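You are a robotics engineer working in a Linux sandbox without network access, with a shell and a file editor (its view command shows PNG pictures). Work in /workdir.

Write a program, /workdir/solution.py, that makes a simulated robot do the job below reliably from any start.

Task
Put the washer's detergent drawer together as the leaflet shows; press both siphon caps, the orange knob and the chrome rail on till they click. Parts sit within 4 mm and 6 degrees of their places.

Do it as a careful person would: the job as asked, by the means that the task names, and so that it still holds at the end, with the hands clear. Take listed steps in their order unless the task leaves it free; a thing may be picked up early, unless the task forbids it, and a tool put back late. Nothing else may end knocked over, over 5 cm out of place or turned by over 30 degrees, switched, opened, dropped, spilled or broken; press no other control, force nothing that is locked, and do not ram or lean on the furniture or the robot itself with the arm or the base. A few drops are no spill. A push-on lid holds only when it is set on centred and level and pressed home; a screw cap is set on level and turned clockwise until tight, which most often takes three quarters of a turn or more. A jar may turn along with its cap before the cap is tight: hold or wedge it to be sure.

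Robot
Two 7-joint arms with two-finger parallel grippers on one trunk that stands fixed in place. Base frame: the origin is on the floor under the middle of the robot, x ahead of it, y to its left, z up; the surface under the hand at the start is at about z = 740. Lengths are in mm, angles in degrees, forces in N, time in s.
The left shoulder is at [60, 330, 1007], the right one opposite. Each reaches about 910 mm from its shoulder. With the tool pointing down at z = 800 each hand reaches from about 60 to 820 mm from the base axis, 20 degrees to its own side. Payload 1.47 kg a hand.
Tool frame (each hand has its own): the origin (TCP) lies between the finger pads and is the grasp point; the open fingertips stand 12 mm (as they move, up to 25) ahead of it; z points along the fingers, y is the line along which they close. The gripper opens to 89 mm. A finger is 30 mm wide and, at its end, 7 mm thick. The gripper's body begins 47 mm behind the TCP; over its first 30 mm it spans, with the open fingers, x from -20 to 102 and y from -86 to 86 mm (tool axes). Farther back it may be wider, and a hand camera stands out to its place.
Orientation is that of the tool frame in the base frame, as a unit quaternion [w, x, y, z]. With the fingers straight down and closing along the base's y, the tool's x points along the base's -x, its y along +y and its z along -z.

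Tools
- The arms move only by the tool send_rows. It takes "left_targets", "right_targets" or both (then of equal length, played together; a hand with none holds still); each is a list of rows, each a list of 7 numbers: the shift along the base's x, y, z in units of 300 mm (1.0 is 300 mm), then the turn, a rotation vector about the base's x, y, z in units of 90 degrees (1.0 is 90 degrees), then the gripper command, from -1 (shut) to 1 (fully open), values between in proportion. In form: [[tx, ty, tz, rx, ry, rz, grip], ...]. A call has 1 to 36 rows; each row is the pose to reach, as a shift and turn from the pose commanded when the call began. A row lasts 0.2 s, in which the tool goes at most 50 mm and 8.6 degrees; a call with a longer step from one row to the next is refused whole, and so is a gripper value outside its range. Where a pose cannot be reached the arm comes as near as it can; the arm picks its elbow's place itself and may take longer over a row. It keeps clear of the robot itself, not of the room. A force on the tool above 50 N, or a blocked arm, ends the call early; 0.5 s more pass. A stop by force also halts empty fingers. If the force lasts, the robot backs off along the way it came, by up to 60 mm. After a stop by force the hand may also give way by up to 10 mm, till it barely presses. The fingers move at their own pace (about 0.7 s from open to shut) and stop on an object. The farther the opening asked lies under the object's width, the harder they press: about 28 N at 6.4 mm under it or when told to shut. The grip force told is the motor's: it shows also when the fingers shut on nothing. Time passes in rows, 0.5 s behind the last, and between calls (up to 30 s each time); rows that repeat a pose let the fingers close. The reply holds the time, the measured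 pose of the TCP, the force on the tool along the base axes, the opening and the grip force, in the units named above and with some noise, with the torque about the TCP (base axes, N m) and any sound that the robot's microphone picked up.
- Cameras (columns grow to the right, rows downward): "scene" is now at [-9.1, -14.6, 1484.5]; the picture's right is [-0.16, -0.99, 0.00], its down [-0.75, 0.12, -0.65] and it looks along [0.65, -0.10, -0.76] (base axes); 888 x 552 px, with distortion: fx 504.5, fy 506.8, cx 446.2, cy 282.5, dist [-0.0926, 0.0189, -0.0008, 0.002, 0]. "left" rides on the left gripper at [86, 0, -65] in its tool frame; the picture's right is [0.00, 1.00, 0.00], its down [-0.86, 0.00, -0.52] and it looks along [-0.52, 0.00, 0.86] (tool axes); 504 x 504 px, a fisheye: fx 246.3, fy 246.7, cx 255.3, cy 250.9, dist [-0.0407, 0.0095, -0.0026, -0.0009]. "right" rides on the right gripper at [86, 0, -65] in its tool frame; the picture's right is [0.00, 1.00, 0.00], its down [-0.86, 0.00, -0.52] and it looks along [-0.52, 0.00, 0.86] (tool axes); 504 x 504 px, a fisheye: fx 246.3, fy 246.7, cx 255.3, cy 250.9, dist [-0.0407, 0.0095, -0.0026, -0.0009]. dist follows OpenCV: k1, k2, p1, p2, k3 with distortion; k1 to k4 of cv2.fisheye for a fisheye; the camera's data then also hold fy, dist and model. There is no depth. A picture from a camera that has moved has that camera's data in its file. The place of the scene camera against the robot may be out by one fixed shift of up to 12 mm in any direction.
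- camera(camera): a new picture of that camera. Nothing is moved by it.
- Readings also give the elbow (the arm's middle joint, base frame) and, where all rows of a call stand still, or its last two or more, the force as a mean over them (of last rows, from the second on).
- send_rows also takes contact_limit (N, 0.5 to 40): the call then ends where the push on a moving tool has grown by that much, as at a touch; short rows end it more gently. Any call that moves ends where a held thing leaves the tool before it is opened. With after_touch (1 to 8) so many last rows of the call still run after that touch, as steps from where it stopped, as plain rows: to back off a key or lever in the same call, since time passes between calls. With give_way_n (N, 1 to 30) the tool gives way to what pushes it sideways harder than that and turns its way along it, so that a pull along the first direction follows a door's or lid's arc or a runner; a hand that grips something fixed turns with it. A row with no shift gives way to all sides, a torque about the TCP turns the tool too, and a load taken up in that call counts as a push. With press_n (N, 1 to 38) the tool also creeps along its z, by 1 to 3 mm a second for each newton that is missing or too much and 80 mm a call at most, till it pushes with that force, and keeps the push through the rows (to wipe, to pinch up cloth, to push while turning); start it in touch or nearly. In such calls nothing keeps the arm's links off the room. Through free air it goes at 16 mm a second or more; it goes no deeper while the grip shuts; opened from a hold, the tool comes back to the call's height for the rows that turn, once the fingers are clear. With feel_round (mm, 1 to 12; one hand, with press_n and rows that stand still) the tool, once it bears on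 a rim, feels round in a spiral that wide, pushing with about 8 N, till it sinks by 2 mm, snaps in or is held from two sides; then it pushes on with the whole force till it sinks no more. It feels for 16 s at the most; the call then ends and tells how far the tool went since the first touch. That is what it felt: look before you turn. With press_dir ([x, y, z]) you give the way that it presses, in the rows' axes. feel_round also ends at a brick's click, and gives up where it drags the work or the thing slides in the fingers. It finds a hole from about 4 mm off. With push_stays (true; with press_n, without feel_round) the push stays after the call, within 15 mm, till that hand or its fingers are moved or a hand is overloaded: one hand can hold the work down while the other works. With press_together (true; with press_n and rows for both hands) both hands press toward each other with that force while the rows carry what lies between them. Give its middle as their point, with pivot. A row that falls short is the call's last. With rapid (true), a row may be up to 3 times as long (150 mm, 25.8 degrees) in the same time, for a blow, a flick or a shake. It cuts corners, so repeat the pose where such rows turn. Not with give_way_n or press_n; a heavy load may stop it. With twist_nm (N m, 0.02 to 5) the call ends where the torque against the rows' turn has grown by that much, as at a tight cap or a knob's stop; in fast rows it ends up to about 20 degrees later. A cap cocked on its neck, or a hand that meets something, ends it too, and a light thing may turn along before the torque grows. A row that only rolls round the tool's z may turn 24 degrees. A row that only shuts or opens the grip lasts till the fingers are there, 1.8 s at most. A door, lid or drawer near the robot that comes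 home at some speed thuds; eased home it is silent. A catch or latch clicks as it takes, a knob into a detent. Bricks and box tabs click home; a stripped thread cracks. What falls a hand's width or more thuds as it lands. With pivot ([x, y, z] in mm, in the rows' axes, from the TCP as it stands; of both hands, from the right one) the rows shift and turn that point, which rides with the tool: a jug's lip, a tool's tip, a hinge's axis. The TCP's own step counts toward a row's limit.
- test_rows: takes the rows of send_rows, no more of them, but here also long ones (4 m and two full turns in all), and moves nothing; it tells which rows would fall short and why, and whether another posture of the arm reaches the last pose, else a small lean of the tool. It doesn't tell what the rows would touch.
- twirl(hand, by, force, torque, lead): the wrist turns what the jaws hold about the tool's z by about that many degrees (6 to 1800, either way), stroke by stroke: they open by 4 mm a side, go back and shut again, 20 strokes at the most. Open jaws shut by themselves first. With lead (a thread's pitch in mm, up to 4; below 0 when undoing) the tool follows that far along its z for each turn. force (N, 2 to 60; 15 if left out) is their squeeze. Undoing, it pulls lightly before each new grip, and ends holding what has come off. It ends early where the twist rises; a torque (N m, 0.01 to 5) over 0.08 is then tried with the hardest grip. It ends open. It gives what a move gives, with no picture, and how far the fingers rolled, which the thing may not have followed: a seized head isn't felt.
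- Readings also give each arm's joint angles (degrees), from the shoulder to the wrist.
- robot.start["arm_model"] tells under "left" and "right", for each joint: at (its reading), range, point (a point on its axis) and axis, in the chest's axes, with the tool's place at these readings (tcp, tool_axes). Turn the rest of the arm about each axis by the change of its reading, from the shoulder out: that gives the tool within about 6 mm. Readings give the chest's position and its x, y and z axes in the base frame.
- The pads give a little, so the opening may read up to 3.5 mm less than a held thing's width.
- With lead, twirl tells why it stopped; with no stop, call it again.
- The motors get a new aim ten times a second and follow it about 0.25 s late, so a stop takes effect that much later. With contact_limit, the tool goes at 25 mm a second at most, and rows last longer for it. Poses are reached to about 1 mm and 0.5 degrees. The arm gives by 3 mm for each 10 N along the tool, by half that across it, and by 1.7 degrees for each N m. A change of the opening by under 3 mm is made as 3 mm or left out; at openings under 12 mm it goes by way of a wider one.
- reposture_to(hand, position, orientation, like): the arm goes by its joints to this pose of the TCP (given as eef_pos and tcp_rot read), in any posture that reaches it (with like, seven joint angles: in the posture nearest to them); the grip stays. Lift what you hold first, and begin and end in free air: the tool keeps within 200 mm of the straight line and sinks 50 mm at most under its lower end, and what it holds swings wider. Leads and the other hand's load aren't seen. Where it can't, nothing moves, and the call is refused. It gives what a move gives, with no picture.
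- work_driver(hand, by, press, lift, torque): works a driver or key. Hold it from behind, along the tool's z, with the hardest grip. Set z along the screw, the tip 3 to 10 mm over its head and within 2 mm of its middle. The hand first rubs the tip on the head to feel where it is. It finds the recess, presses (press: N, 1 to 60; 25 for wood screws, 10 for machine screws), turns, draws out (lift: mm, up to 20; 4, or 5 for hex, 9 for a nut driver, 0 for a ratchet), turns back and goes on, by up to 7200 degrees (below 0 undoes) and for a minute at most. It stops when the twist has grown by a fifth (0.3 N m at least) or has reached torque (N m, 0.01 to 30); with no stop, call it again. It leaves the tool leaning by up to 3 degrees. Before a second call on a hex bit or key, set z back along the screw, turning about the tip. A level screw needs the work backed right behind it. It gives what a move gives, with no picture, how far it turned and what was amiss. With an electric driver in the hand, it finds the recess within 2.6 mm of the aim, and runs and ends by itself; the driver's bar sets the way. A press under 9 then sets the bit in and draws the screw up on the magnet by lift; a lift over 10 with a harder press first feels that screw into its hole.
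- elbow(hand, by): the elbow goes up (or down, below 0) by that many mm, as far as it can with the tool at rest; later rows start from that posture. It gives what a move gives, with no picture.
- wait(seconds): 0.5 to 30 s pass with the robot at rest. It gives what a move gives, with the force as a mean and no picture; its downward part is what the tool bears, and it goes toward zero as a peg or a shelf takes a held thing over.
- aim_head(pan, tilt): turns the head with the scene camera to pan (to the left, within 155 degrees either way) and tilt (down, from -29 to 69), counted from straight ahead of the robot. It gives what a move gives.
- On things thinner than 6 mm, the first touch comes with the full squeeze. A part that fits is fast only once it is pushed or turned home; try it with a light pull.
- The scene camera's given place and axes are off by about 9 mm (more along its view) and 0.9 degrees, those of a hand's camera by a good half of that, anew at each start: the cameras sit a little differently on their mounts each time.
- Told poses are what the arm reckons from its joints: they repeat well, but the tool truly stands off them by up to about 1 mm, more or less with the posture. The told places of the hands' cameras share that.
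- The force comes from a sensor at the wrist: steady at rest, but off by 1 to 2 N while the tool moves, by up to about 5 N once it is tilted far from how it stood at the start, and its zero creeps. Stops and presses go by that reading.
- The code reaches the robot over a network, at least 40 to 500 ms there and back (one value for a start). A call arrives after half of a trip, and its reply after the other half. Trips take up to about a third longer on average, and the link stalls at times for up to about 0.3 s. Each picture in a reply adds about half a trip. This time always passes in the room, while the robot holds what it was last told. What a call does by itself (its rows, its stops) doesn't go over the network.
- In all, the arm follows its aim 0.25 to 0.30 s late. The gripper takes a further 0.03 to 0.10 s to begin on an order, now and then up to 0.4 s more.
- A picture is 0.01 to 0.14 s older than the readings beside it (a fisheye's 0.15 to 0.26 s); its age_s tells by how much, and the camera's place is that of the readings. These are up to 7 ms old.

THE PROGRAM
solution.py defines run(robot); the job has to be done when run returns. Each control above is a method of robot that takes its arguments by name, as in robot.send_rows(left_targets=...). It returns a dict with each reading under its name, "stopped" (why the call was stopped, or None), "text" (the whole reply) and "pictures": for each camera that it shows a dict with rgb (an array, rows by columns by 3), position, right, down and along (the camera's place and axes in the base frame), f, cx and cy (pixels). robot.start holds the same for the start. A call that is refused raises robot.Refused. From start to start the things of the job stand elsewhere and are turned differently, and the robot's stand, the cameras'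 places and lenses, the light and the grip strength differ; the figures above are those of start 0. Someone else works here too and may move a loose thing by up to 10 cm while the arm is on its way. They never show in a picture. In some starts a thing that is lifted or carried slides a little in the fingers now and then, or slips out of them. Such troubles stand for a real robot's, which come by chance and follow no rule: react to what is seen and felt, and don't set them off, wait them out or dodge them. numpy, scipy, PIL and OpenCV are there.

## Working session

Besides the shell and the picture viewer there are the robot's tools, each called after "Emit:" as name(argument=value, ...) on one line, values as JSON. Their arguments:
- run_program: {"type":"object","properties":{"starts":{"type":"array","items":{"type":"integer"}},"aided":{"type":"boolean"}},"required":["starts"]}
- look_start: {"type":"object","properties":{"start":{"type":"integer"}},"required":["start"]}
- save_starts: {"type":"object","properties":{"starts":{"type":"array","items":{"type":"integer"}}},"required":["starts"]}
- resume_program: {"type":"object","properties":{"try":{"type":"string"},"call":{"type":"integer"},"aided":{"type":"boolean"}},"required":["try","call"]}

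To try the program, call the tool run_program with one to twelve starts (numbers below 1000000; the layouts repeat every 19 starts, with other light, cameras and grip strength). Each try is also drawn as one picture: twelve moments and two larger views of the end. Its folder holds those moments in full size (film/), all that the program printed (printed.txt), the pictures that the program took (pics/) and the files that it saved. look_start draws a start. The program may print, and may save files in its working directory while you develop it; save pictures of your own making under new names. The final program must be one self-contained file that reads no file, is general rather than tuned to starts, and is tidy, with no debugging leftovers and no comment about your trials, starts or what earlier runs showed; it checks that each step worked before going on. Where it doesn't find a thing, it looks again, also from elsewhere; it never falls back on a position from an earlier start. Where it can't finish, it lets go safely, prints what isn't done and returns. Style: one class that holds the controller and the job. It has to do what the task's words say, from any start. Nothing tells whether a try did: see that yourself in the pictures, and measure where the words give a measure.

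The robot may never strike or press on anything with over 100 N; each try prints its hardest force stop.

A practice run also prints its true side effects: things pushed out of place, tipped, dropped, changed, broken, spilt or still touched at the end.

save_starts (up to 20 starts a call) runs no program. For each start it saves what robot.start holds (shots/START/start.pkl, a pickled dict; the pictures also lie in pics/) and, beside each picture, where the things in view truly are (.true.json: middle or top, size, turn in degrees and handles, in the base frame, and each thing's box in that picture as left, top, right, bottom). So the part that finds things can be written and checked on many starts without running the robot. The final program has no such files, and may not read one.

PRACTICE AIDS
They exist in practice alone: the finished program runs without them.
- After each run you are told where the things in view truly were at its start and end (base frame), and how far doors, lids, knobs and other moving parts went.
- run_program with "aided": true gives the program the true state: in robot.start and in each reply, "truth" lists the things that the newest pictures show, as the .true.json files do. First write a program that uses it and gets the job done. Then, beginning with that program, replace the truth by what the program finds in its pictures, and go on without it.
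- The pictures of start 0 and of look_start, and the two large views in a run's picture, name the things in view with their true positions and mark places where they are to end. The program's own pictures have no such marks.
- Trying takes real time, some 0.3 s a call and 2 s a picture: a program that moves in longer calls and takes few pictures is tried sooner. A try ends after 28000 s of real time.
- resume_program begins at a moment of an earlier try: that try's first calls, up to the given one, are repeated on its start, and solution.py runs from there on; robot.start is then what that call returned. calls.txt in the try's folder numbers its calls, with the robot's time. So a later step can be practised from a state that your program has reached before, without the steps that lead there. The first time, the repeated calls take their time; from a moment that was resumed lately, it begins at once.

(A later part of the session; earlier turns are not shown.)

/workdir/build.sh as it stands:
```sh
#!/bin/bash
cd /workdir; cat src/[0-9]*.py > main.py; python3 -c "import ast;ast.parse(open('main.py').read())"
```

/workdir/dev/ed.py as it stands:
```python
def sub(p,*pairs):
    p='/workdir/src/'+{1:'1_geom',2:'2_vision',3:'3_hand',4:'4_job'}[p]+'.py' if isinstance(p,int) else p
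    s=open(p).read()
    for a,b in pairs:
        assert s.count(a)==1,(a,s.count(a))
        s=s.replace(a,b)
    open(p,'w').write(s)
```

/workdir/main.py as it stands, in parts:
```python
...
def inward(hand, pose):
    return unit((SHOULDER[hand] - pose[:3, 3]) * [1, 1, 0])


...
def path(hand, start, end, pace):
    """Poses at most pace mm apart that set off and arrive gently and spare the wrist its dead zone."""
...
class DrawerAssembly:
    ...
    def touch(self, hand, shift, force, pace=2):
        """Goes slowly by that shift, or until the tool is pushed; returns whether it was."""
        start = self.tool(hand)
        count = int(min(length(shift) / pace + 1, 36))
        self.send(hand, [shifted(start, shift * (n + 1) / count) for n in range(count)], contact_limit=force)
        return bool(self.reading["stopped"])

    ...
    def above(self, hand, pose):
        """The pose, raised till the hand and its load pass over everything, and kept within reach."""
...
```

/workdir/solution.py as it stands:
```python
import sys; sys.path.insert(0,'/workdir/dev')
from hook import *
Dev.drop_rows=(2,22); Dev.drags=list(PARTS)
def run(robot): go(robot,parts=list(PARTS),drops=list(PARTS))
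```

```bash
cd /workdir && cat src/1_geom.py src/3_hand.py
```

```text
"""Assembles the washer's detergent drawer in the order of its leaflet.

The drawer shell is first set down where both hands reach it. Each part is then found by fitting
a model of its outline to the pictures, picked up, measured against the shell by both hand cameras,
lowered into its place by touch, pressed home where it snaps on, and checked.

Lengths are in mm, angles in degrees, poses are 4 x 4 matrices. A part's own frame has its origin
in the middle of its underside, with the axes of the shell: x right, y to the back, z up.
"""
import re
from collections import namedtuple
from contextlib import suppress
from functools import cache
from itertools import product

import cv2
import numpy as np
from scipy.spatial import ConvexHull
from scipy.spatial.transform import Rotation

# ---------------------------------------------------------------- poses

X, Y, Z = np.eye(3)


def frame(position=(0, 0, 0), axes=np.eye(3)):
    pose = np.eye(4)
    pose[:3, :3], pose[:3, 3] = axes, position
    return pose


def spin(vector):
    return Rotation.from_rotvec(np.asarray(vector, float), degrees=True).as_matrix()


def spin_vector(axes):
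    return Rotation.from_matrix(axes[:3, :3]).as_rotvec(degrees=True)


def level(x, y, z, yaw=0.0):
    return frame((x, y, z), spin(Z * yaw))


def shifted(pose, shift):
    return frame(pose[:3, 3] + shift, pose[:3, :3])


def moved(pose, points):
    return np.asarray(points, float) @ pose[:3, :3].T + pose[:3, 3]


def nudged(pose, step, centre):
    """The pose shifted by step[:3] and turned by step[3:6] about centre, all in base axes."""
    turn = spin(step[3:6])
    return frame(turn @ (pose[:3, 3] - centre) + centre + step[:3], turn @ pose[:3, :3])


def unit(vector):
    return vector / (np.linalg.norm(vector, axis=-1, keepdims=True) + 1e-12)


def wrap(angle):
    return (angle + 180) % 360 - 180


def bearing(vector):
    return np.degrees(np.arctan2(vector[1], vector[0]))


def angle_between(a, b):
    return np.degrees(np.arccos(np.clip(unit(a) @ unit(b), -1, 1)))


def turn_onto(a, b):
    """The rotation vector that takes the direction a onto b."""
    return unit(np.cross(a, b)) * angle_between(a, b)


inverse = np.linalg.inv
length = np.linalg.norm

# ---------------------------------------------------------------- shapes: unions of convex solids

Shape = namedtuple("Shape", "solids planes corners centre points tangents face_a face_b")


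def box(xs, ys, zs, bevel=0.0):
    corners = np.array(list(product(xs, ys, zs)), float)
    inward = bevel * np.sign(corners.mean(0) - corners)
    return np.vstack([corners + inward * keep for keep in 1 - np.eye(3)]) if bevel else corners


def lathe(profile, step=12):
    angles = np.radians(np.arange(0, 360, step))
    return np.array([(r * np.cos(a), r * np.sin(a), z) for r, z in profile for a in angles])


def rounded(half_x, half_y, radius, profile):
    ring = lathe([(radius - inset, z) for inset, z in profile], step=30)
    return np.vstack([np.abs(ring) * [sx, sy, 1] + [sx * (half_x - radius), sy * (half_y - radius), 0]
                      for sx, sy in product((1, -1), (1, -1))])


def planes_of(solid):
    return np.unique(ConvexHull(solid).equations.round(5), axis=0)


def planes_at(pose, planes):
    to_own = inverse(pose)
    return [faces @ to_own for faces in planes]


def clearance(points, planes):
    """For each point, about how far it lies outside the nearest solid."""
    return np.min([(points @ faces[:, :3].T + faces[:, 3]).max(1) for faces in planes], axis=0)


def shape(*solids, spacing=2.0):
    """Samples the outer edges of the solids, with the normals of the two faces at each."""
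    planes = [planes_of(solid) for solid in solids]
    samples = []
    for solid in solids:
        hull = ConvexHull(solid)
        for i, neighbours in enumerate(hull.neighbors):
            for k, j in enumerate(neighbours):
                a, b = hull.equations[[i, j], :3]
                if j > i and a @ b < 0.9999:
                    start, end = solid[np.delete(hull.simplices[i], k)]
                    count = max(1, round(length(end - start) / spacing))
                    samples += [(start + (end - start) * (n + 0.5) / count, unit(end - start), a, b)
                                for n in range(count)]
    points, tangents, a, b = np.array(samples).transpose(1, 0, 2)
    outer = (clearance(points + 0.4 * a - 0.2 * b, planes) > 0) & (clearance(points + 0.4 * b - 0.2 * a, planes) > 0)
    corners = np.vstack(solids)
    centre = (corners.min(0) + corners.max(0)) / 2
    return Shape(solids, planes, corners, centre, points[outer], tangents[outer], a[outer], b[outer])


def slide_plate(half):
    return shape(box((-half, half), (-1.75, 1.75), (0, 45)), box((-12.8, 12.8), (-5.9, 5.9), (45, 61.2), 1))


CAP = shape(lathe([(9.4, 0), (9.4, 29)]), lathe([(9.4, 29), (13.4, 35), (13.4, 52.5), (12, 54)]))
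TRAY_PARTS = shape(box((-125, 125), (-120, 120), (0, 4)),
                   *[box((-125, 125), (side * 115, side * 120), (0, 10.5)) for side in (1, -1)],
                   *[box((side * 120, side * 125), (-120, 120), (0, 10.5)) for side in (1, -1)])
TRAY = shape(box((-124.5, 124.5), (-119.5, 119.5), (0, 10.5)), spacing=6)._replace(
    solids=TRAY_PARTS.solids, planes=TRAY_PARTS.planes)
SHAPES = {
    "shell": shape(
        box((-80, 80), (-100, -97.5), (0, 50)), box((-80, 80), (97.5, 100), (0, 50)),
        *[box((x - 1.25, x + 1.25), (-97.5, 97.5), (0, 50)) for x in (-78.75, -20.25, 26.75, 78.75)],
        box((-19, 25.5), (-8.5, -6), (0, 50)), box((28, 77.5), (-32.5, -30), (0, 30)),
        box((-77.5, -21.5), (56, 97.5), (47.5, 50)), box((-75, 75), (-118, -100), (0, 2.5)),
        box((-57, -43), (-107, -100), (2.5, 44)), box((43, 57), (-107, -100), (2.5, 44)), spacing=3),
    "left tray": TRAY,
    "right tray": TRAY,
    "blue cap": CAP,
    "pink cap": CAP,
    "gate": slide_plate(26.6),
    "divider": slide_plate(23.7),
    "insert": shape(rounded(23.1, 30, 5, [(1.2, 0), (0, 5), (0, 58)])),
    "cover": shape(np.vstack([box((-17, 17), (-40, 40), (0,)), box((-20.5, 20.5), (-44, 44), (2.5, 7.8))]),
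                   box((-23.8, 23.8), (-45.6, 45.6), (7.8, 11.2)), box((-7.5, 7.5), (-14.5, 14.5), (11.2, 25.3), 1)),
    "knob": shape(lathe([(12, 0), (12, 13.8), (10, 16)])),
    "panel": shape(box((-94.7, 94.7), (-6.3, 6.3), (0, 68.5)), box((-39, 39), (-3, 3), (68.5, 75.7)),
                   box((-62, -38), (6.3, 14.5), (0, 46)), box((38, 62), (6.3, 14.5), (0, 46)), spacing=3),
    "rail": shape(box((-54.2, 54.2), (-10.4, 10.4), (0, 13.8))),
}
ROUND = ("blue cap", "pink cap", "knob")
# Points on the face that has a part's openings, and the way that face looks.
OPENINGS = {"insert": (box(range(-18, 19, 3), range(-24, 25, 3), (58,)), Z),
            "knob": (lathe([(radius, 0) for radius in (1, 3, 5, 7)], step=30), -Z),
            "panel": (box([*range(-59, -40), *range(41, 60)], (14.5,), range(6, 41, 6)), Y),
            "rail": (box(range(-12, 13, 3), (-6, -5, -0.5, 0.5, 5, 6), (0,)), -Z)}


# ---------------------------------------------------------------- the hands

HANDS = ("left", "right")
SIDE = {"left": 1, "right": -1}
OTHER = {"left": "right", "right": "left"}
SHOULDER = {hand: np.array([60, 330 * SIDE[hand], 1007]) for hand in HANDS}
PARKED = {hand: np.array([420.0, 380 * SIDE[hand], 1000]) for hand in HANDS}
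OPEN = 89.0
REACH = 642.0  # from the shoulder to the wrist
TWIST = 125.0  # the wrist's turn to either side
HOVER = 55.0  # from here the last look is taken before a grasp
# How far the fingers may lean in a grasp, and how far toward their lower corner they then take the part.
LEANS = ((0, 0), (12, 1.5), (-12, -1.5), (24, 3), (-24, -3))
DEPTHS = (9, 6, 3, 1.5)  # how far the fingertips may go past the middle of a grip
DOWN = np.diag([1.0, -1.0, -1.0])
CAMERA = frame((86, 0, -65), spin(Y * -31.2) @ spin(Z * 90))


def tool_axes(heading=0.0, pitch=0.0, roll=0.0):
    """Fingers down with the camera toward the heading; pitch leans them toward the camera's side."""
    return spin(Z * heading) @ spin(X * roll) @ spin(Y * -pitch) @ DOWN


def looking_at(point, distance, heading=0.0, pitch=0.0):
    """The tool pose that has the point in the middle of the hand's picture."""
    axes = tool_axes(heading, pitch)
    return frame(point - axes @ moved(CAMERA, Z * distance), axes)


def fingertip(gap):
    """How far the fingers end ahead of the TCP at this opening."""
    return np.interp(gap, (0, 12, 26, 46, 70, 89), (24.3, 25.2, 25.0, 23.3, 18.6, 12.2))


def gripper_solids(gap):
    tip, inner = fingertip(gap), gap / 2
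    finger = [box((-15, 15), (inner, inner + 7), (tip - 11, tip)),
              box((-15, 15), (inner, inner + 12.5), (tip - 40, tip - 11)),
              np.vstack([box((-13, 13), (inner, inner + 14), (tip - 40,)), box((-13, 13), (6, 45), (-50, -95)),
                         box((-13, 13), (inner + 44,), (tip - 68, tip - 77))])]
    return finger + [solid * [1, -1, 1] for solid in finger] + [box((-27, 27), (-50, 50), (-200, -46))]


@cache
def gripper(gap):
    return shape(*gripper_solids(gap), box((62, 104), (-16, 16), (-90, -47)), box((-45, 62), (-45, 45), (-280, -100)),
                 spacing=4)


def stretch(hand, pose):
    """The least distance from the shoulder at which the wrist can stand for this tool pose."""
    x, y, z = moved(inverse(pose), SHOULDER[hand])
    return np.hypot(np.hypot(x, y) - 76, z + 247)


def overlooking(hand, point, distance, heading=0.0, pitches=(31, 20, 40, 10, 0, 50)):
    """The first of these views of the point for which the arm is neither stretched nor folded."""
    poses = [looking_at(point, distance, heading, pitch) for pitch in pitches]
    return min(poses, key=lambda pose: max(abs(stretch(hand, pose) - 460), 160))


def inward(hand, pose):
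    return unit((SHOULDER[hand] - pose[:3, 3]) * [1, 1, 0])


def posture(pose, ahead=0.0):
    """Place, heading and lean of the tool, with the heading within half a turn of ahead."""
    upright = pose[:3, :3] @ DOWN
    heading = 2 * bearing(Rotation.from_matrix(upright).as_quat()[[3, 2]])
    return np.r_[pose[:3, 3], ahead + wrap(heading - ahead), spin_vector(upright @ spin(Z * -heading))[:2]]


def path(hand, start, end, pace):
    """Poses at most pace mm apart that set off and arrive gently and spare the wrist its dead zone."""
    ahead = bearing((start + end)[:3, 3] / 2 - SHOULDER[hand])
    first, last = posture(start, ahead), posture(end, ahead)
    change = last - first
    rows = max(length(change[:3]) / pace, length(change[3:]) / 7.5)
    count = int(rows) + (3 if rows > 1 and pace > 10 else 1)
    speeds = np.minimum(np.minimum(np.arange(count) + 1, count - np.arange(count)) / 2.5, 1) if pace > 10 else np.ones(count)
    steps = first + np.outer(np.cumsum(speeds) / speeds.sum(), change)
    return [frame(step[:3], spin([*step[4:], 0]) @ spin(Z * step[3]) @ DOWN) for step in steps]


# ---------------------------------------------------------------- the parts, in the order of the leaflet

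# side: that of its tray and of the hand it is meant for. supplied: how it is turned there, resting by the turn rest.
# seat: its place in the shell. entry: the height at which its underside hangs clear of the shell.
# early: how far above its seat it may be let go. top: where it is pressed.
# grips: (cost, middle, closing direction, width); those from the side or from below leave its top to the other hand.
Part = namedtuple("Part", "side supplied rest seat entry early top snaps grips from_side from_below", defaults=((), ()))
Grasp = namedtuple("Grasp", "cost hand tool width held then opening", defaults=(0,))
Hold = namedtuple("Hold", "hand name pose width")


def cap(x):
    stem = [(0, (0, 0, 13), Y, 19)]
    return Part("left", None, Y * 86, (x, 60, 12), 56, 12, (0, 0, 54.3), True,
                [(0, (0, 0, 44), Y, 26), (30, (0, 0, 27), Z, 54)], stem, stem)


def plate(x, y, width):
    return Part("left", -90, X * 0, (x, y, 4), 57, 16, (0, 0, 62), False,
                [(0, (0, 0, 53), Y, 12), (12, (0, 0, 56), X, 26), (30, (0, 0, 36), X, width), (30, (0, 0, 31), Z, 61)],
                [(0, (0, 0, 31), X, width), *[(20, (edge * (width / 2 - 6), 0, 22), Y, 3.5) for edge in (1, -1)]],
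                [(0, (0, 0, 10), X, width)])


INSERT_BASE = [(0, (0, 0, 16), Y, 60), (0, (0, 0, 16), X, 46)]
PARTS = {
    "blue cap": cap(3.2),
    "pink cap": cap(52.6),
    "gate": plate(-49.5, -5, 53),
    "divider": plate(52.7, 12, 47.5),
    "insert": Part("right", -90, X * 0, (52.7, -65, 4), 57, 16, (0, 29, 58), False,
                   [(0, (0, 0, 54), Y, 60), (5, (0, 0, 54), X, 46), (30, (0, 0, 29), Z, 58)], INSERT_BASE, INSERT_BASE),
    "cover": Part("right", 0, X * 0, (3.2, -53, 42), 58, 2, (0, 0, 25), False,
                  [(0, (0, 0, 19), Y, 30), (5, (0, 0, 19), X, 14)], (), [(0, (0, 0, 9), X, 48)]),
    "knob": Part("left", None, X * 0, (-49.5, 76.5, 50), 65, 2, (0, 0, 16.3), True,
                 [(0, (0, 0, 10), unit(Y - X), 24), (30, (0, 0, 8), Z, 16)],
                 [(0, (0, 0, -10), unit(Y - X), 24)], [(0, (0, 0, 3.5), unit(Y - X), 24)]),
    "panel": Part("right", -90, X * 0, (0, -116.4, 4), 56, 16, (0, 0, 77), False,
                  [(0, (0, 0, 63), Y, 13.5)], [(0, (end * 68, 0, 34.5), Z, 69) for end in (1, -1)]),
    "rail": Part("right", -90, X * 0, (0, -116, 74), 88, 0, (0, 0, 15), True,
                 [(0, (0, 0, 8), Y, 22), *[(30, (end * 36, 0, 8), Y, 22) for end in (1, -1)]],
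                 [(0, (end * 36, 0, 7), Z, 14.5) for end in (1, -1)], [(0, (end * 36, 0, 6), Y, 22) for end in (1, -1)]),
}


def resting(name, turn):
    """The part turned so, with its middle over the origin and its lowest point on the level plane."""
    model, pose = SHAPES[name], frame(axes=spin(turn))
    pose = shifted(pose, -moved(pose, model.centre))
    return shifted(pose, -Z * moved(pose, model.corners)[:, 2].min())


def symmetries(name):
    """The turns about its own axis that leave the part as it is."""
    return range(0, 360, 20 if name in ROUND else 360 if name == "panel" else 180)


def equivalents(name, pose):
    """The poses that the part may be taken to have, each with a cost: it is best kept the way round it came."""
    part, turns = PARTS[name], symmetries(name)
    if name in ROUND and abs(pose[2, 2]) < 0.8:
        turns = [bearing(pose[2, :2]) - bearing(part.grips[0][2]) + turn for turn in (90, -90)]
    poses = [pose @ level(0, 0, 0, turn) for turn in turns]
    keep = len(turns) == 2 and pose[2, 2] > 0.8
    return [(100 * (keep and abs(wrap(bearing(pose[:3, 0]) - part.supplied)) > 90), pose) for pose in poses]


def placeable(held):
    """Whether the wrist can hold a part upright over the shell, given its pose in the tool frame."""
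    return held[2, 2] < -0.68 and abs(posture(inverse(held))[3]) < 100


def grasps(name, hand, pose, now):
    """Every way of taking the part that the arm reaches, with its cost from the tool's present pose."""
    part, found = PARTS[name], []
    low_grips = () if pose[2, 2] > 0.75 else part.from_side if pose[2, 2] > -0.7 else part.from_below
    grips = [(False, *grip) for grip in part.grips] + [(True, *grip) for grip in low_grips]
    rolls = (0, 3, -3, 6, -6, 9, -9) + ((20, -20) if name in ROUND and low_grips else ())
    for (toll, pose), (low, cost, middle, closing, width), side in product(equivalents(name, pose), grips, (1, -1)):
        middle, across = moved(pose, middle), side * pose[:3, :3] @ closing
        slant = np.degrees(np.arcsin(np.clip(across[2], -1, 1)))
        heading = bearing(across) + 90
        turn = abs(wrap(heading - bearing(middle - SHOULDER[hand])))
        if abs(slant) > 35 or turn > TWIST or SIDE[hand] * middle[1] < -140:
            continue
        for (pitch, edgewise), roll in product(LEANS, rolls):
            axes = tool_axes(heading, pitch, roll - slant)
            tool = frame(middle + axes @ (edgewise, 0, -fingertip(width)), axes)
            near, far = sorted(stretch(hand, tool @ frame(Z * -back)) for back in (0, HOVER))
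            if far > REACH:
                continue
            held = inverse(tool) @ nudged(pose, np.r_[0, 0, 0, turn_onto(across, axes[:, 1])], middle)
            effort = toll + cost + 4 * abs(edgewise) + 5 * min(abs(roll), 10) + 0.05 * turn + 0.5 * max(200 - near, 0)
            effort += 0.05 * length(spin_vector(tool @ inverse(now))) - 0.2 * SIDE[hand] * middle[1]
            options = [(effort + 400, "put down")]
            if low and held[2, 2] > -0.4:
                options.append((effort + 200, "hand over"))
            if placeable(held):
                facing, *lean = posture(inverse(held))[3:]
                options.append((effort + 0.1 * abs(facing) + 0.7 * length(lean), "put in"))
            found += [Grasp(total - 3 * depth, hand, tool @ frame(Z * depth), width, shifted(held, Z * -depth), then)
                      for (total, then), depth in product(options, DEPTHS)]
    return found


def apart(tool, gap, other_gap):
    """How far two grippers stay apart, the first at that pose in the frame of the other."""
    first, other = gripper(round(gap)), gripper(round(other_gap))
    return min(clearance(moved(tool, first.points), other.planes).min(),
               clearance(moved(inverse(tool), other.points), first.planes).min())


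def meeting_axes(giver, tool):
    """The giver's axes at which both hands lean alike toward each other; tool is the taker's, in the giver's frame."""
    lean = angle_between(Z, tool[:3, 2]) / 2 * SIDE[giver]
    aims = [tool_axes(roll=-lean)[:, 2], tool_axes(roll=lean)[:, 2], X]
    return Rotation.align_vectors(aims, [Z, tool[:3, 2], X], weights=(1, 1, 0.1))[0].as_matrix()


def takings(giver, name, held):
    """Every way for the other hand to take a held part by its top; the tool poses are in the giver's frame."""
    found = []
    for turn, (cost, middle, closing, width), side in product(symmetries(name), PARTS[name].grips, (1, -1)):
        if closing[2] == 0 and held[2, 2] > -0.4:
            heading = wrap(bearing(side * closing) - 90)
            grip = frame(middle + Z * fingertip(width), tool_axes(heading))
            tool = held @ level(0, 0, 0, turn) @ grip
            axes = meeting_axes(giver, tool)
            twists = [abs(posture(frame(axes=own))[3]) for own in (axes, axes @ tool[:3, :3])]
            if max(twists) < 110:
                effort = cost + 0.1 * sum(twists) + 0.1 * abs(heading)
                found += [Grasp(effort + toll - 3 * depth, OTHER[giver], tool @ frame(Z * depth), width,
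                                inverse(grip @ frame(Z * depth)), then)
                          for (toll, then), depth in product(((0, "put in"), (200, "put down")), DEPTHS)]
    return found
```

```bash
cd /workdir && cat src/2_vision.py
```

```text
# ---------------------------------------------------------------- pictures

View = namedtuple("View", "rgb pose lens fisheye white blockers")
Match = namedtuple("Match", "points pixels across weights sides")
Fit = namedtuple("Fit", "pose score matches")
Patch = namedtuple("Patch", "view mask corner middle spot")

# Colours as log chroma (red against blue, green against both), counted from the shell's white.
OPPONENTS = unit(np.array([[1, 0, -1], [-1, 2, -1]]))
WOOD = np.array([0.27, 0.03])
COLOURS = {"blue cap": (-0.67, 0.04), "pink cap": (0.20, -0.37), "gate": (-0.68, 0.38), "divider": (0.90, 0.37),
           "insert": (-0.06, 0.44), "cover": (-0.73, 0.06), "knob": (0.86, 0.11)}


def project(view, points):
    local = (np.asarray(points, float) - view.pose[:3, 3]) @ view.pose[:3, :3]
    fx, fy, cx, cy, *k = view.lens
    x, y, z = np.moveaxis(local, -1, 0)
    if view.fisheye:
        radius = np.hypot(x, y) + 1e-9
        t = np.arctan2(radius, z)
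        scale = t * np.polyval([*k[3::-1], 1], t * t) / radius
        u, v = x * scale, y * scale
    else:
        x, y = x / np.maximum(z, 1), y / np.maximum(z, 1)
        r2 = x * x + y * y
        scale = np.polyval([k[4], k[1], k[0], 1], r2)
        u = x * scale + 2 * k[2] * x * y + k[3] * (r2 + 2 * x * x)
        v = y * scale + 2 * k[3] * x * y + k[2] * (r2 + 2 * y * y)
    return np.stack([fx * u + cx, fy * v + cy], -1)


def ray(view, pixel):
    fx, fy, cx, cy, *k = view.lens
    matrix = np.array([[fx, 0, cx], [0, fy, cy], [0, 0, 1]])
    undistort = cv2.fisheye.undistortPoints if view.fisheye else cv2.undistortPoints
    return view.pose[:3, :3] @ unit(np.append(undistort(np.array([[pixel]], float), matrix, np.array(k)), 1))


def on_height(view, pixel, height):
    """Where the pixel's ray meets the level plane of that height; None if it points away."""
    toward = ray(view, pixel)
    return view.pose[:3, 3] + toward * (height - view.pose[2, 3]) / toward[2] if toward[2] < -0.1 else None


def in_picture(view, pixels):
    size = np.array(view.rgb.shape[1::-1])
    inside = ((pixels > 6) & (pixels < size - 6)).all(-1)
    return inside & (length(pixels - view.lens[2:4], axis=-1) < 250) if view.fisheye else inside


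def sample(image, pixels):
    pixels = np.clip(pixels, -9, 9999).astype(np.float32)
    return cv2.remap(image, pixels[..., 0], pixels[..., 1], cv2.INTER_CUBIC, borderMode=cv2.BORDER_REPLICATE)


def chroma(rgb):
    return np.log(np.maximum(rgb, 0) + np.float32(8)) @ OPPONENTS.T


def likeness(rgb, white, colour):
    """0 to 1: how much the pixels look like that colour."""
    colour = np.asarray(colour)
    tint = chroma(rgb) - chroma(white)
    along = tint @ colour / (colour @ colour)
    across = np.abs(tint @ [-colour[1], colour[0]]) / (colour @ colour)
    least, spread = (0.5, 0.13) if angle_between(colour, WOOD) < 30 else (0.25, 0.25)
    return (np.clip((along - least) / 0.25, 0, 1) * np.clip(2 - across / (spread * np.maximum(along, 0.5)), 0, 1)
            * np.clip((rgb.max(-1) - 15) / 15, 0, 1))


def hidden(eye, points, planes):
    """Which points lie behind one of the solids, seen from the eye."""
    blocked = np.zeros(len(points), bool)
    for faces in planes:
        start = faces[:, :3] @ eye + faces[:, 3] + 0.1
        slope = (points - eye) @ faces[:, :3].T + 1e-9
        cross = -start / slope
        blocked |= np.where(slope < 0, cross, 0).max(1) < np.minimum(np.where(slope > 0, cross, 1).min(1), 1)
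    return blocked


def outline_mask(view, solids, size=None, corner=(0, 0)):
    mask = np.zeros(size or view.rgb.shape[:2], np.uint8)
    for solid in solids:
        if (moved(inverse(view.pose), solid)[:, 2] > 1).all():
            pixels = np.clip((project(view, solid) - corner) * 8, -3e4, 3e4).astype(np.int32)
            cv2.fillConvexPoly(mask, cv2.convexHull(pixels), 1, shift=3)
    return mask


def pixels_of(name, pose, view):
    return view.rgb[outline_mask(view, [moved(pose, solid) for solid in SHAPES[name].solids]) > 0]


def white_share(pixels, white):
    pale = length(chroma(pixels) - chroma(white) + 0.25 * WOOD, axis=1) < 0.19
    return (pale & (pixels.mean(1) > 0.65 * white.mean())).sum() / (len(pixels) + 1)


def side_of(directions):
    """0 to 3: toward which of the four level sides each direction points most."""
    return np.round(np.arctan2(directions[:, 1], directions[:, 0]) / (np.pi / 2)).astype(int) % 4


def find_edges(name, pose, view, reach, others):
    """Looks up to reach pixels across each visible edge of the model for its edge in the picture.

    Returns the model's points, the pixels found, the directions across, and a weight for each.
    """
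    model = SHAPES[name]
    eye = moved(inverse(pose), view.pose[:3, 3])
    sees_a, sees_b = (((eye - model.points) * face).sum(1) > 0 for face in (model.face_a, model.face_b))
    outward = model.face_a + model.face_b
    if name == "shell":
        use = (model.face_a[:, 2] > 0.9) | (model.face_b[:, 2] > 0.9)
        outward = outward * [1, 1, 0]
    elif name in COLOURS or model is TRAY:
        use = sees_a != sees_b
        sight = unit(model.points[use] - eye)
        aside = unit(outward[use] - sight * (outward[use] * sight).sum(1, keepdims=True))
        use[use] = ~hidden(eye, eye + 3 * (model.points[use] + 1.5 * aside - eye), model.planes)
    else:
        use = sees_a | sees_b
    own = model.points[use]
    points = moved(pose, own)
    pixels = project(view, points)
    seen = in_picture(view, pixels)
    seen &= ~hidden(view.pose[:3, 3], points, planes_at(pose, model.planes) + others + view.blockers)
    if not seen.any():
        return Match(own[:0], pixels[:0], pixels[:0], np.zeros(0), np.zeros(0, int))
    own, pixels = own[seen], pixels[seen]
    across = unit(project(view, moved(pose, own + 0.1 * model.tangents[use][seen])) - pixels) @ [[0, 1], [-1, 0]]
    out = project(view, moved(pose, own + 0.1 * outward[use][seen])) - pixels
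    across *= np.where((across * out).sum(1) < 0, -1, 1)[:, None]
    offsets = np.arange(-reach - 2, reach + 2.1, 0.5)
    line = pixels[:, None] + offsets[:, None] * across[:, None]
    along = across[:, None] @ [[0, 1], [-1, 0]]
    image = view.rgb.astype(np.float32)
    profile = sum(sample(image, line + side * along) for side in (-1, 0, 1)) / 3
    step = profile[:, 3:-5] - profile[:, 5:-3]
    favour = 1.0
    if name in COLOURS:
        hue, behind = unit(np.exp((chroma(view.white) + COLOURS[name]) @ OPPONENTS)), unit(profile[:, 8:] + 8)
        strength = 1.5 * (step * unit(hue - behind * (behind @ hue)[..., None])).sum(2)
        like = likeness(profile, view.white, COLOURS[name])
        favour = np.clip(2 * (np.maximum(like[:, :-8], like[:, 1:-7]) - like[:, 8:]), 0, 1)
    elif name == "shell":
        strength = step[..., 2]
    else:
        strength = -step.mean(2) if model is TRAY else length(step, axis=2) / 3 ** 0.5
    strength = np.maximum(strength, 0)
    offsets = offsets[4:-4]
    peak = np.zeros_like(strength, bool)
    peak[:, 1:-1] = (strength[:, 1:-1] >= strength[:, :-2]) & (strength[:, 1:-1] > strength[:, 2:])
    merit = peak * favour * strength / (strength + 12)
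    best = np.argmax(merit * np.exp(-0.7 * (offsets / reach) ** 2), 1).clip(1, len(offsets) - 2)
    index = np.arange(len(best))
    before, top, after = (strength[index, best + k] for k in (-1, 0, 1))
    found = offsets[best] + np.clip(0.25 * (before - after) / np.minimum(before - 2 * top + after, -1e-3), -0.25, 0.25)
    return Match(own, pixels + found[:, None] * across, across, np.clip(2.5 * merit[index, best] - 0.4, 0, 1),
                 side_of(outward[use][seen]))


def misses(view, pose, match):
    """How far each edge point of the model lies from its match, in pixels (from close by, in 0.7 mm)."""
    points = moved(pose, match.points)
    coarseness = np.minimum(length(points - view.pose[:3, 3], axis=1) / view.lens[0] / 0.7, 1)
    return ((project(view, points) - match.pixels) * match.across).sum(1) * coarseness


def solve(residuals, start, spread, weights, scale):
    """Robust least squares; spread is how far each unknown is expected to lie from zero."""
    x = np.array(start, float)
    for _ in range(4):
        now = residuals(x)
        slopes = np.array([(residuals(x + 0.01 * e) - now) / 0.01 for e in np.eye(len(x))])
        weighted = slopes * weights / (1 + (now / scale) ** 2)
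        x -= np.linalg.solve(weighted @ slopes.T + np.diag(spread ** -2.0), weighted @ now + x / spread ** 2)
    return x


def fit(name, guess, views, spread, others=(), reaches=(8, 5, 3, 2, 2), axes=np.eye(3)):
    """Moves the model onto its edges in the views; spread counts along and about the given axes.

    The score is the share of the visible edges, overall and side by side, found where the model has them.
    """
    centre = moved(guess, SHAPES[name].centre)

    def pose_at(step):
        return nudged(guess, np.r_[axes @ step[:3], axes @ step[3:]], centre)

    def residuals(step):
        pose = pose_at(step)
        return np.concatenate([misses(view, pose, match) for view, match in zip(views, matches)])

    x = np.zeros(6)
    for reach in reaches:
        matches = [find_edges(name, pose_at(x), view, reach, list(others)) for view in views]
        weights = np.concatenate([match.weights for match in matches])
        if len(weights) < 12:
            return Fit(guess, 0.0, matches)
        x = solve(residuals, x, np.array(spread, float), weights, max(0.6, reach / 3))
    found, sides = weights * (np.abs(residuals(x)) < 1), np.concatenate([match.sides for match in matches])
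    shares = np.bincount(sides, found, 4) / (np.bincount(sides, minlength=4) + 1)
    return Fit(pose_at(x), (found.mean() + shares.mean()) / 2, matches)


def best_fit(fits):
    return max(fits, key=lambda found: found.score, default=Fit(None, 0.0, []))


def from_above(view, centre, half, height, cell):
    """The picture as a map of the plane at that height (rows along x), its valid part, and its points."""
    xs, ys = (c + np.arange(-h, h, cell) for c, h in zip(centre, half))
    points = np.dstack([*np.meshgrid(xs, ys, indexing="ij"), np.full((len(xs), len(ys)), height)])
    pixels = project(view, points)
    return sample(view.rgb.astype(np.float32), pixels), in_picture(view, pixels), points


def outline_guesses(name, rest, view, centre, half, count, known=()):
    """Poses at which the top edges of a thing, resting so, best match the edges outside the known solids."""
    model = SHAPES[name]
    cell = {"shell": 2.5, "panel": 2.0, "rail": 1.5}.get(name, 4.0)
    points, a, b = moved(rest, model.points), model.face_a @ rest[:3, :3].T, model.face_b @ rest[:3, :3].T
    top = (a[:, 2] > 0.9) | (b[:, 2] > 0.9)
    heights, counts = np.unique(points[top, 2].round(), return_counts=True)
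    height = heights[counts.argmax()]
    top &= np.abs(points[:, 2] - height) < 1
    if model is TRAY:
        top &= (points * (a + b))[:, :2].sum(1) > 0
    spots, outward = points[top, :2] @ [1, 1j], unit((a + b)[top, :2]) @ [1, 1j]
    sides = side_of((a + b)[top])
    radius = int(np.abs(spots).max() / cell) + 2
    image, valid, grid = from_above(view, centre, np.add(half, radius * cell), height, cell)
    eye = view.pose[:3, 3]
    covered = hidden(eye, eye + 2 * (grid.reshape(-1, 3) - eye), [*known, *view.blockers]).reshape(valid.shape)
    valid &= cv2.dilate(np.uint8(covered), np.ones((5, 5))) == 0
    image = cv2.GaussianBlur(np.log(np.maximum(image[..., 0 if model is TRAY else 2], 0) + 20), (0, 0), 0.8)
    slope = (cv2.Sobel(image, -1, 0, 1) + 1j * cv2.Sobel(image, -1, 1, 0)) * valid
    slope /= np.abs(slope) + (0.25 if name == "rail" else 0.8)
    if name == "rail":
        slope, power = slope ** 2, 2
    else:
        slope, power = slope if model is TRAY else -slope, 1
    field = np.dstack([slope.real, slope.imag]).astype(np.float32)
    guesses = []
    for yaw in np.arange(0, 360 if name == "shell" else 180, 3.0):
        turn = np.exp(1j * np.radians(yaw))
        cells, sign = spots * turn / cell + radius * (1 + 1j), (outward * turn) ** power
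        patterns = np.zeros((4, 2 * radius + 1, 2 * radius + 1, 2), np.float32)
        for dx, dy in product((0, 1), (0, 1)):
            i, j = cells.real.astype(int) + dx, cells.imag.astype(int) + dy
            share = sign * (1 - np.abs(cells.real - i)) * (1 - np.abs(cells.imag - j)) / np.bincount(sides)[sides]
            np.add.at(patterns, (sides, i, j), np.c_[share.real, share.imag])
        scores = sum(np.sqrt(cv2.matchTemplate(field, pattern, cv2.TM_CCORR).clip(0)) for pattern in patterns)
        for _ in range(2):
            _, score, _, (j, i) = cv2.minMaxLoc(scores)
            guesses.append((score, level(*grid[i + radius, j + radius, :2], 0, yaw) @ rest))
            cv2.circle(scores, (j, i), int(20 / cell), -1e9, -1)
    chosen = []
    for _, pose in sorted(guesses, key=lambda guess: -guess[0]):
        if len(chosen) < count and all(length(pose[:3, 3] - other[:3, 3]) > 12
                                       or length(spin_vector(pose @ inverse(other))) > 15 for other in chosen):
            chosen.append(pose)
    return chosen


def colour_patches(name, view, height, known):
    """The patches of the part's colour and size outside the known solids, for a part at about that height."""
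    mask = (likeness(cv2.GaussianBlur(view.rgb, (0, 0), 0.7), view.white, COLOURS[name]) > 0.5).astype(np.uint8)
    mask = cv2.morphologyEx(mask * (1 - outline_mask(view, known)), cv2.MORPH_CLOSE, np.ones((3, 3)))
    count, labels, stats, middles = cv2.connectedComponentsWithStats(mask)
    for label in range(1, count):
        x, y, w, h, area = stats[label]
        spot = on_height(view, middles[label], height) if area > 25 else None
        if spot is not None:
            size = np.hypot(w, h) * length(spot - view.pose[:3, 3]) / view.lens[0]
            if 0.3 < size / length(np.ptp(SHAPES[name].corners, axis=0)) < 2:
                pad = max(w, h) // 2
                yield Patch(view, np.pad(labels[y:y + h, x:x + w] == label, pad), np.array([x - pad, y - pad]),
                            middles[label], spot)


def cover_patches(name, pose, patches, place):
    """Shifts the model till its outlines are centred on the patches; returns their overlap and the pose.

    place(pixels) gives the point at which the model's middle is seen at these pixels.
    """
    model, aims = SHAPES[name], np.array([patch.middle for patch in patches])
    for _ in range(2):
        pose = shifted(pose, place(aims) - moved(pose, model.centre))
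        solids, overlaps = [moved(pose, solid) for solid in model.solids], []
        for aim, patch in zip(aims, patches):
            drawn = outline_mask(patch.view, solids, patch.mask.shape, patch.corner)
            moments = cv2.moments(drawn)
            aim += patch.middle - patch.corner - np.divide([moments["m10"], moments["m01"]], moments["m00"] + 1e-9)
            overlaps.append((drawn & patch.mask).sum() / (drawn | patch.mask).sum())
    return np.mean(overlaps), pose


def best_covers(covers, count):
    return [pose for overlap, pose in sorted(covers, key=lambda cover: -cover[0])[:count] if overlap > 0.4]


def resting_covers(name, rest, patch, floor):
    """The three poses, resting so at that height, whose outlines best cover the patch; each with its overlap."""
    height = floor + moved(rest, SHAPES[name].centre)[2]

    def place(pixels):
        spot = on_height(patch.view, pixels[0], height)
        return patch.spot if spot is None else spot

    covers = [cover_patches(name, level(0, 0, 0, yaw) @ rest, [patch], place) for yaw in range(0, 360, 15)]
    return sorted(covers, key=lambda cover: -cover[0])[:3]


def tumbled_guesses(name, patches):
    """The poses, turned in any way, whose outlines best cover the patches of one part in several views."""
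    def place(pixels):
        across = [np.eye(3) - np.outer(*[ray(patch.view, pixel)] * 2) for patch, pixel in zip(patches, pixels)]
        return np.linalg.solve(sum(across), sum(a @ patch.view.pose[:3, 3] for a, patch in zip(across, patches)))

    twists = (0,) if name in ROUND else range(0, 180, 30)
    turns = [spin(Z * yaw) @ spin(Y * tilt) @ spin(Z * twist) for yaw in range(0, 360, 20)
             for tilt in range(0, 181, 30) for twist in (twists if tilt % 180 else (0,))]
    return best_covers([cover_patches(name, frame(axes=turn), patches, place) for turn in turns], 10)


def look_alikes(name, pose):
    """The pose, and those that have nearly the same outline but the part's openings elsewhere."""
    turns = {"insert": (X * 90, X * 180, X * 270), "knob": (X * 180,), "panel": (Z * 180, X * 180, Y * 180),
             "rail": (X * 180,)}
    body = SHAPES[name].solids[0]
    return [pose] + [pose @ nudged(np.eye(4), np.r_[0, 0, 0, turn], (body.min(0) + body.max(0)) / 2)
                     for turn in turns.get(name, ())]


def both_ways(name, poses):
    """The poses and, for the standing panel, their half turns."""
    return [alike for pose in poses for alike in look_alikes(name, pose)[:1 + (name == "panel")]]


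def openings_show(name, pose, views, others):
    """A term for the score: above 0 if the part's dark openings show where the pose has them, below if a plain face."""
    if name not in OPENINGS:
        return 0.0
    points, normal = moved(pose, OPENINGS[name][0]), pose[:3, :3] @ OPENINGS[name][1]
    contrasts = []
    for view in views:
        eye, pixels = view.pose[:3, 3], project(view, points)
        seen = in_picture(view, pixels) & ~hidden(eye, points, others + view.blockers)
        if unit(eye - points.mean(0)) @ normal > 0.25 and seen.mean() > 0.4:
            dark, light = np.percentile(sample(view.rgb, pixels[None, seen])[0].mean(1), (10, 70))
            contrasts.append(np.log((light + 10) / (dark + 10)))
    return min(0.4 * (np.mean(contrasts) - 0.3), 0.15) if contrasts else 0.0
```

```bash
cd /workdir && awk 'length>120 {print FILENAME":"FNR": "length}' src/*.py; cat dev/ed.py; cat pr.sh sm.sh fk.sh
```

```text
src/3_hand.py:80: 125
src/3_hand.py:126: 121
src/4_job.py:660: 125
src/4_job.py:770: 121
def sub(p,*pairs):
    p='/workdir/src/'+{1:'1_geom',2:'2_vision',3:'3_hand',4:'4_job'}[p]+'.py' if isinstance(p,int) else p
    s=open(p).read()
    for a,b in pairs:
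        assert s.count(a)==1,(a,s.count(a))
        s=s.replace(a,b)
    open(p,'w').write(s)
#!/bin/bash
for d in /workdir/runs/$1*; do echo "## $d"; cut -c1-${2:-260} $d/log.txt | grep -v -E '^(left_|right_|chest|head pan|left j|right j|    )'; done
#!/bin/bash
# short summary of a run's logs
cd /workdir; python3 - "$@" <<'PY'
import sys,re,glob
for d in sorted(glob.glob(f'runs/{sys.argv[1]}*')):
    o=[]
    for l in open(d+'/log.txt'):
        if m:=re.match(r'== (.*?):',l): o.append('|'+m[1].split()[0].upper())
        elif m:=re.search(r' close [a-z ]+ (l|r)(?:eft|ight) \[.*?\] ([\d.]+)',l): o.append(m[1]+m[2])
        elif m:=re.search(r' down \w+ \[.* ([-\d.]+) *\]',l): o.append('v'+str(round(float(m[1]))))
        elif 'slipped' in l: o.append('SLIP')
        elif m:=re.match(r'Setback: (?:the )?(.*)',l): o.append('{'+m[1][:34]+'}')
        elif m:=re.search(r'\d+ (drag|put_down) ',l): o.append(m[1])
        elif m:=re.search(r' examine .*\] (False) \[',l): o.append('x')
        elif re.search('out of reach|Error|FAILED|force on the tool passed',l): o.append('<'+re.search(r'out of reach|\w*Error|FAILED|force on',l)[0]+'>')
    print(d[5:]+':',*o)
PY
#!/bin/bash
# fk.sh first last [parts] [drops]: fake runs on two cpus
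m=$(( ($1+$2)/2 )); cd /workdir
OMP_NUM_THREADS=1 python3 dev/fake.py $1 $m $3 $4 > /tmp/f1.txt 2>&1 &
OMP_NUM_THREADS=1 python3 dev/fake.py $m $2 $3 $4 > /tmp/f2.txt 2>&1; wait
cat /tmp/f1.txt /tmp/f2.txt | sed -E 's/ +short (left|right) reset_arm<prepare \[[^]]*\] \[[^]]*\]//; s/array//g; s/ +/ /g; s/\. / /g' | grep -v '^ *$' | cut -c1-200
```

```bash
cd /workdir && python3 - <<'E'
import sys; sys.path.insert(0,'dev')
from ed import sub
sub(3,("""    speeds = np.minimum(np.minimum(np.arange(count) + 1, count - np.arange(count)) / 2.5, 1) if pace > 10 else np.ones(count)
""","""    from_ends = np.minimum(np.arange(count) + 1, count - np.arange(count))
    speeds = np.minimum(from_ends / 2.5, 1) if pace > 10 else np.ones(count)
"""),
("""                 [(0, (end * 36, 0, 7), Z, 14.5) for end in (1, -1)], [(0, (end * 36, 0, 6), Y, 22) for end in (1, -1)]),
""","""                 [(0, (end * 36, 0, 7), Z, 14.5) for end in (1, -1)],
                 [(0, (end * 36, 0, 6), Y, 22) for end in (1, -1)]),
"""))
sub(4,("""        lift = max((self.above(hand, pose) - pose)[2, 3] for hand, pose in ((giver, meeting), (taker, meeting @ grasp.tool)))
""","""        poses = {giver: meeting, taker: meeting @ grasp.tool}
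        lift = max((self.above(hand, pose) - pose)[2, 3] for hand, pose in poses.items())
"""),
("""            touched = self.touch(hand, 32 * (0.18 * inward(hand, home) - Z), 38 if part.snaps and proud < 4 else 15, 1.5)
""","""            push = 32 * (0.18 * inward(hand, home) - Z)
            touched = self.touch(hand, push, 38 if part.snaps and proud < 4 else 15, pace=1.5)
"""))
E
./build.sh; awk 'length>120 {print FILENAME":"FNR": "length}' main.py; cp main.py solution.py; time ./fk.sh 0 19 | grep -v -E 'cpu [0-9]+ *$' | head -30
```

```text
 drag [-45 0 0.]
 Setback: there was no room to take the blue cap.
6 bench 332 t=635 lifts 11 minJ6 9 margin 15 cpu 5 margin ('right', 'travel<watch<put_in', ([ 28., -51., -11., 166., 23., 56., 98.]), ([ 283., -169., 941., -90., 29., 0.]))
10 bench 311 t=634 lifts 11 minJ6 8 margin 13 cpu 5 margin ('right', 'travel<watch<put_in', ([ 5., -57., 8., 168., 38., 68., 86.]), ([ 262., -176., 941., -90., 29., 0.]))
 short left rise<travel<press [-14 -7 74 139 10 44 52.] [263 -24 861 0 0 0.]
 margin ('right', 'travel<watch<put_in', ([ -1., -57., 15., 167., 44., 72., 82.]), ([ 263., -169., 941., -90., 29., 0.]))
real	0m53.692s
user	1m43.352s
sys	0m0.169s
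```

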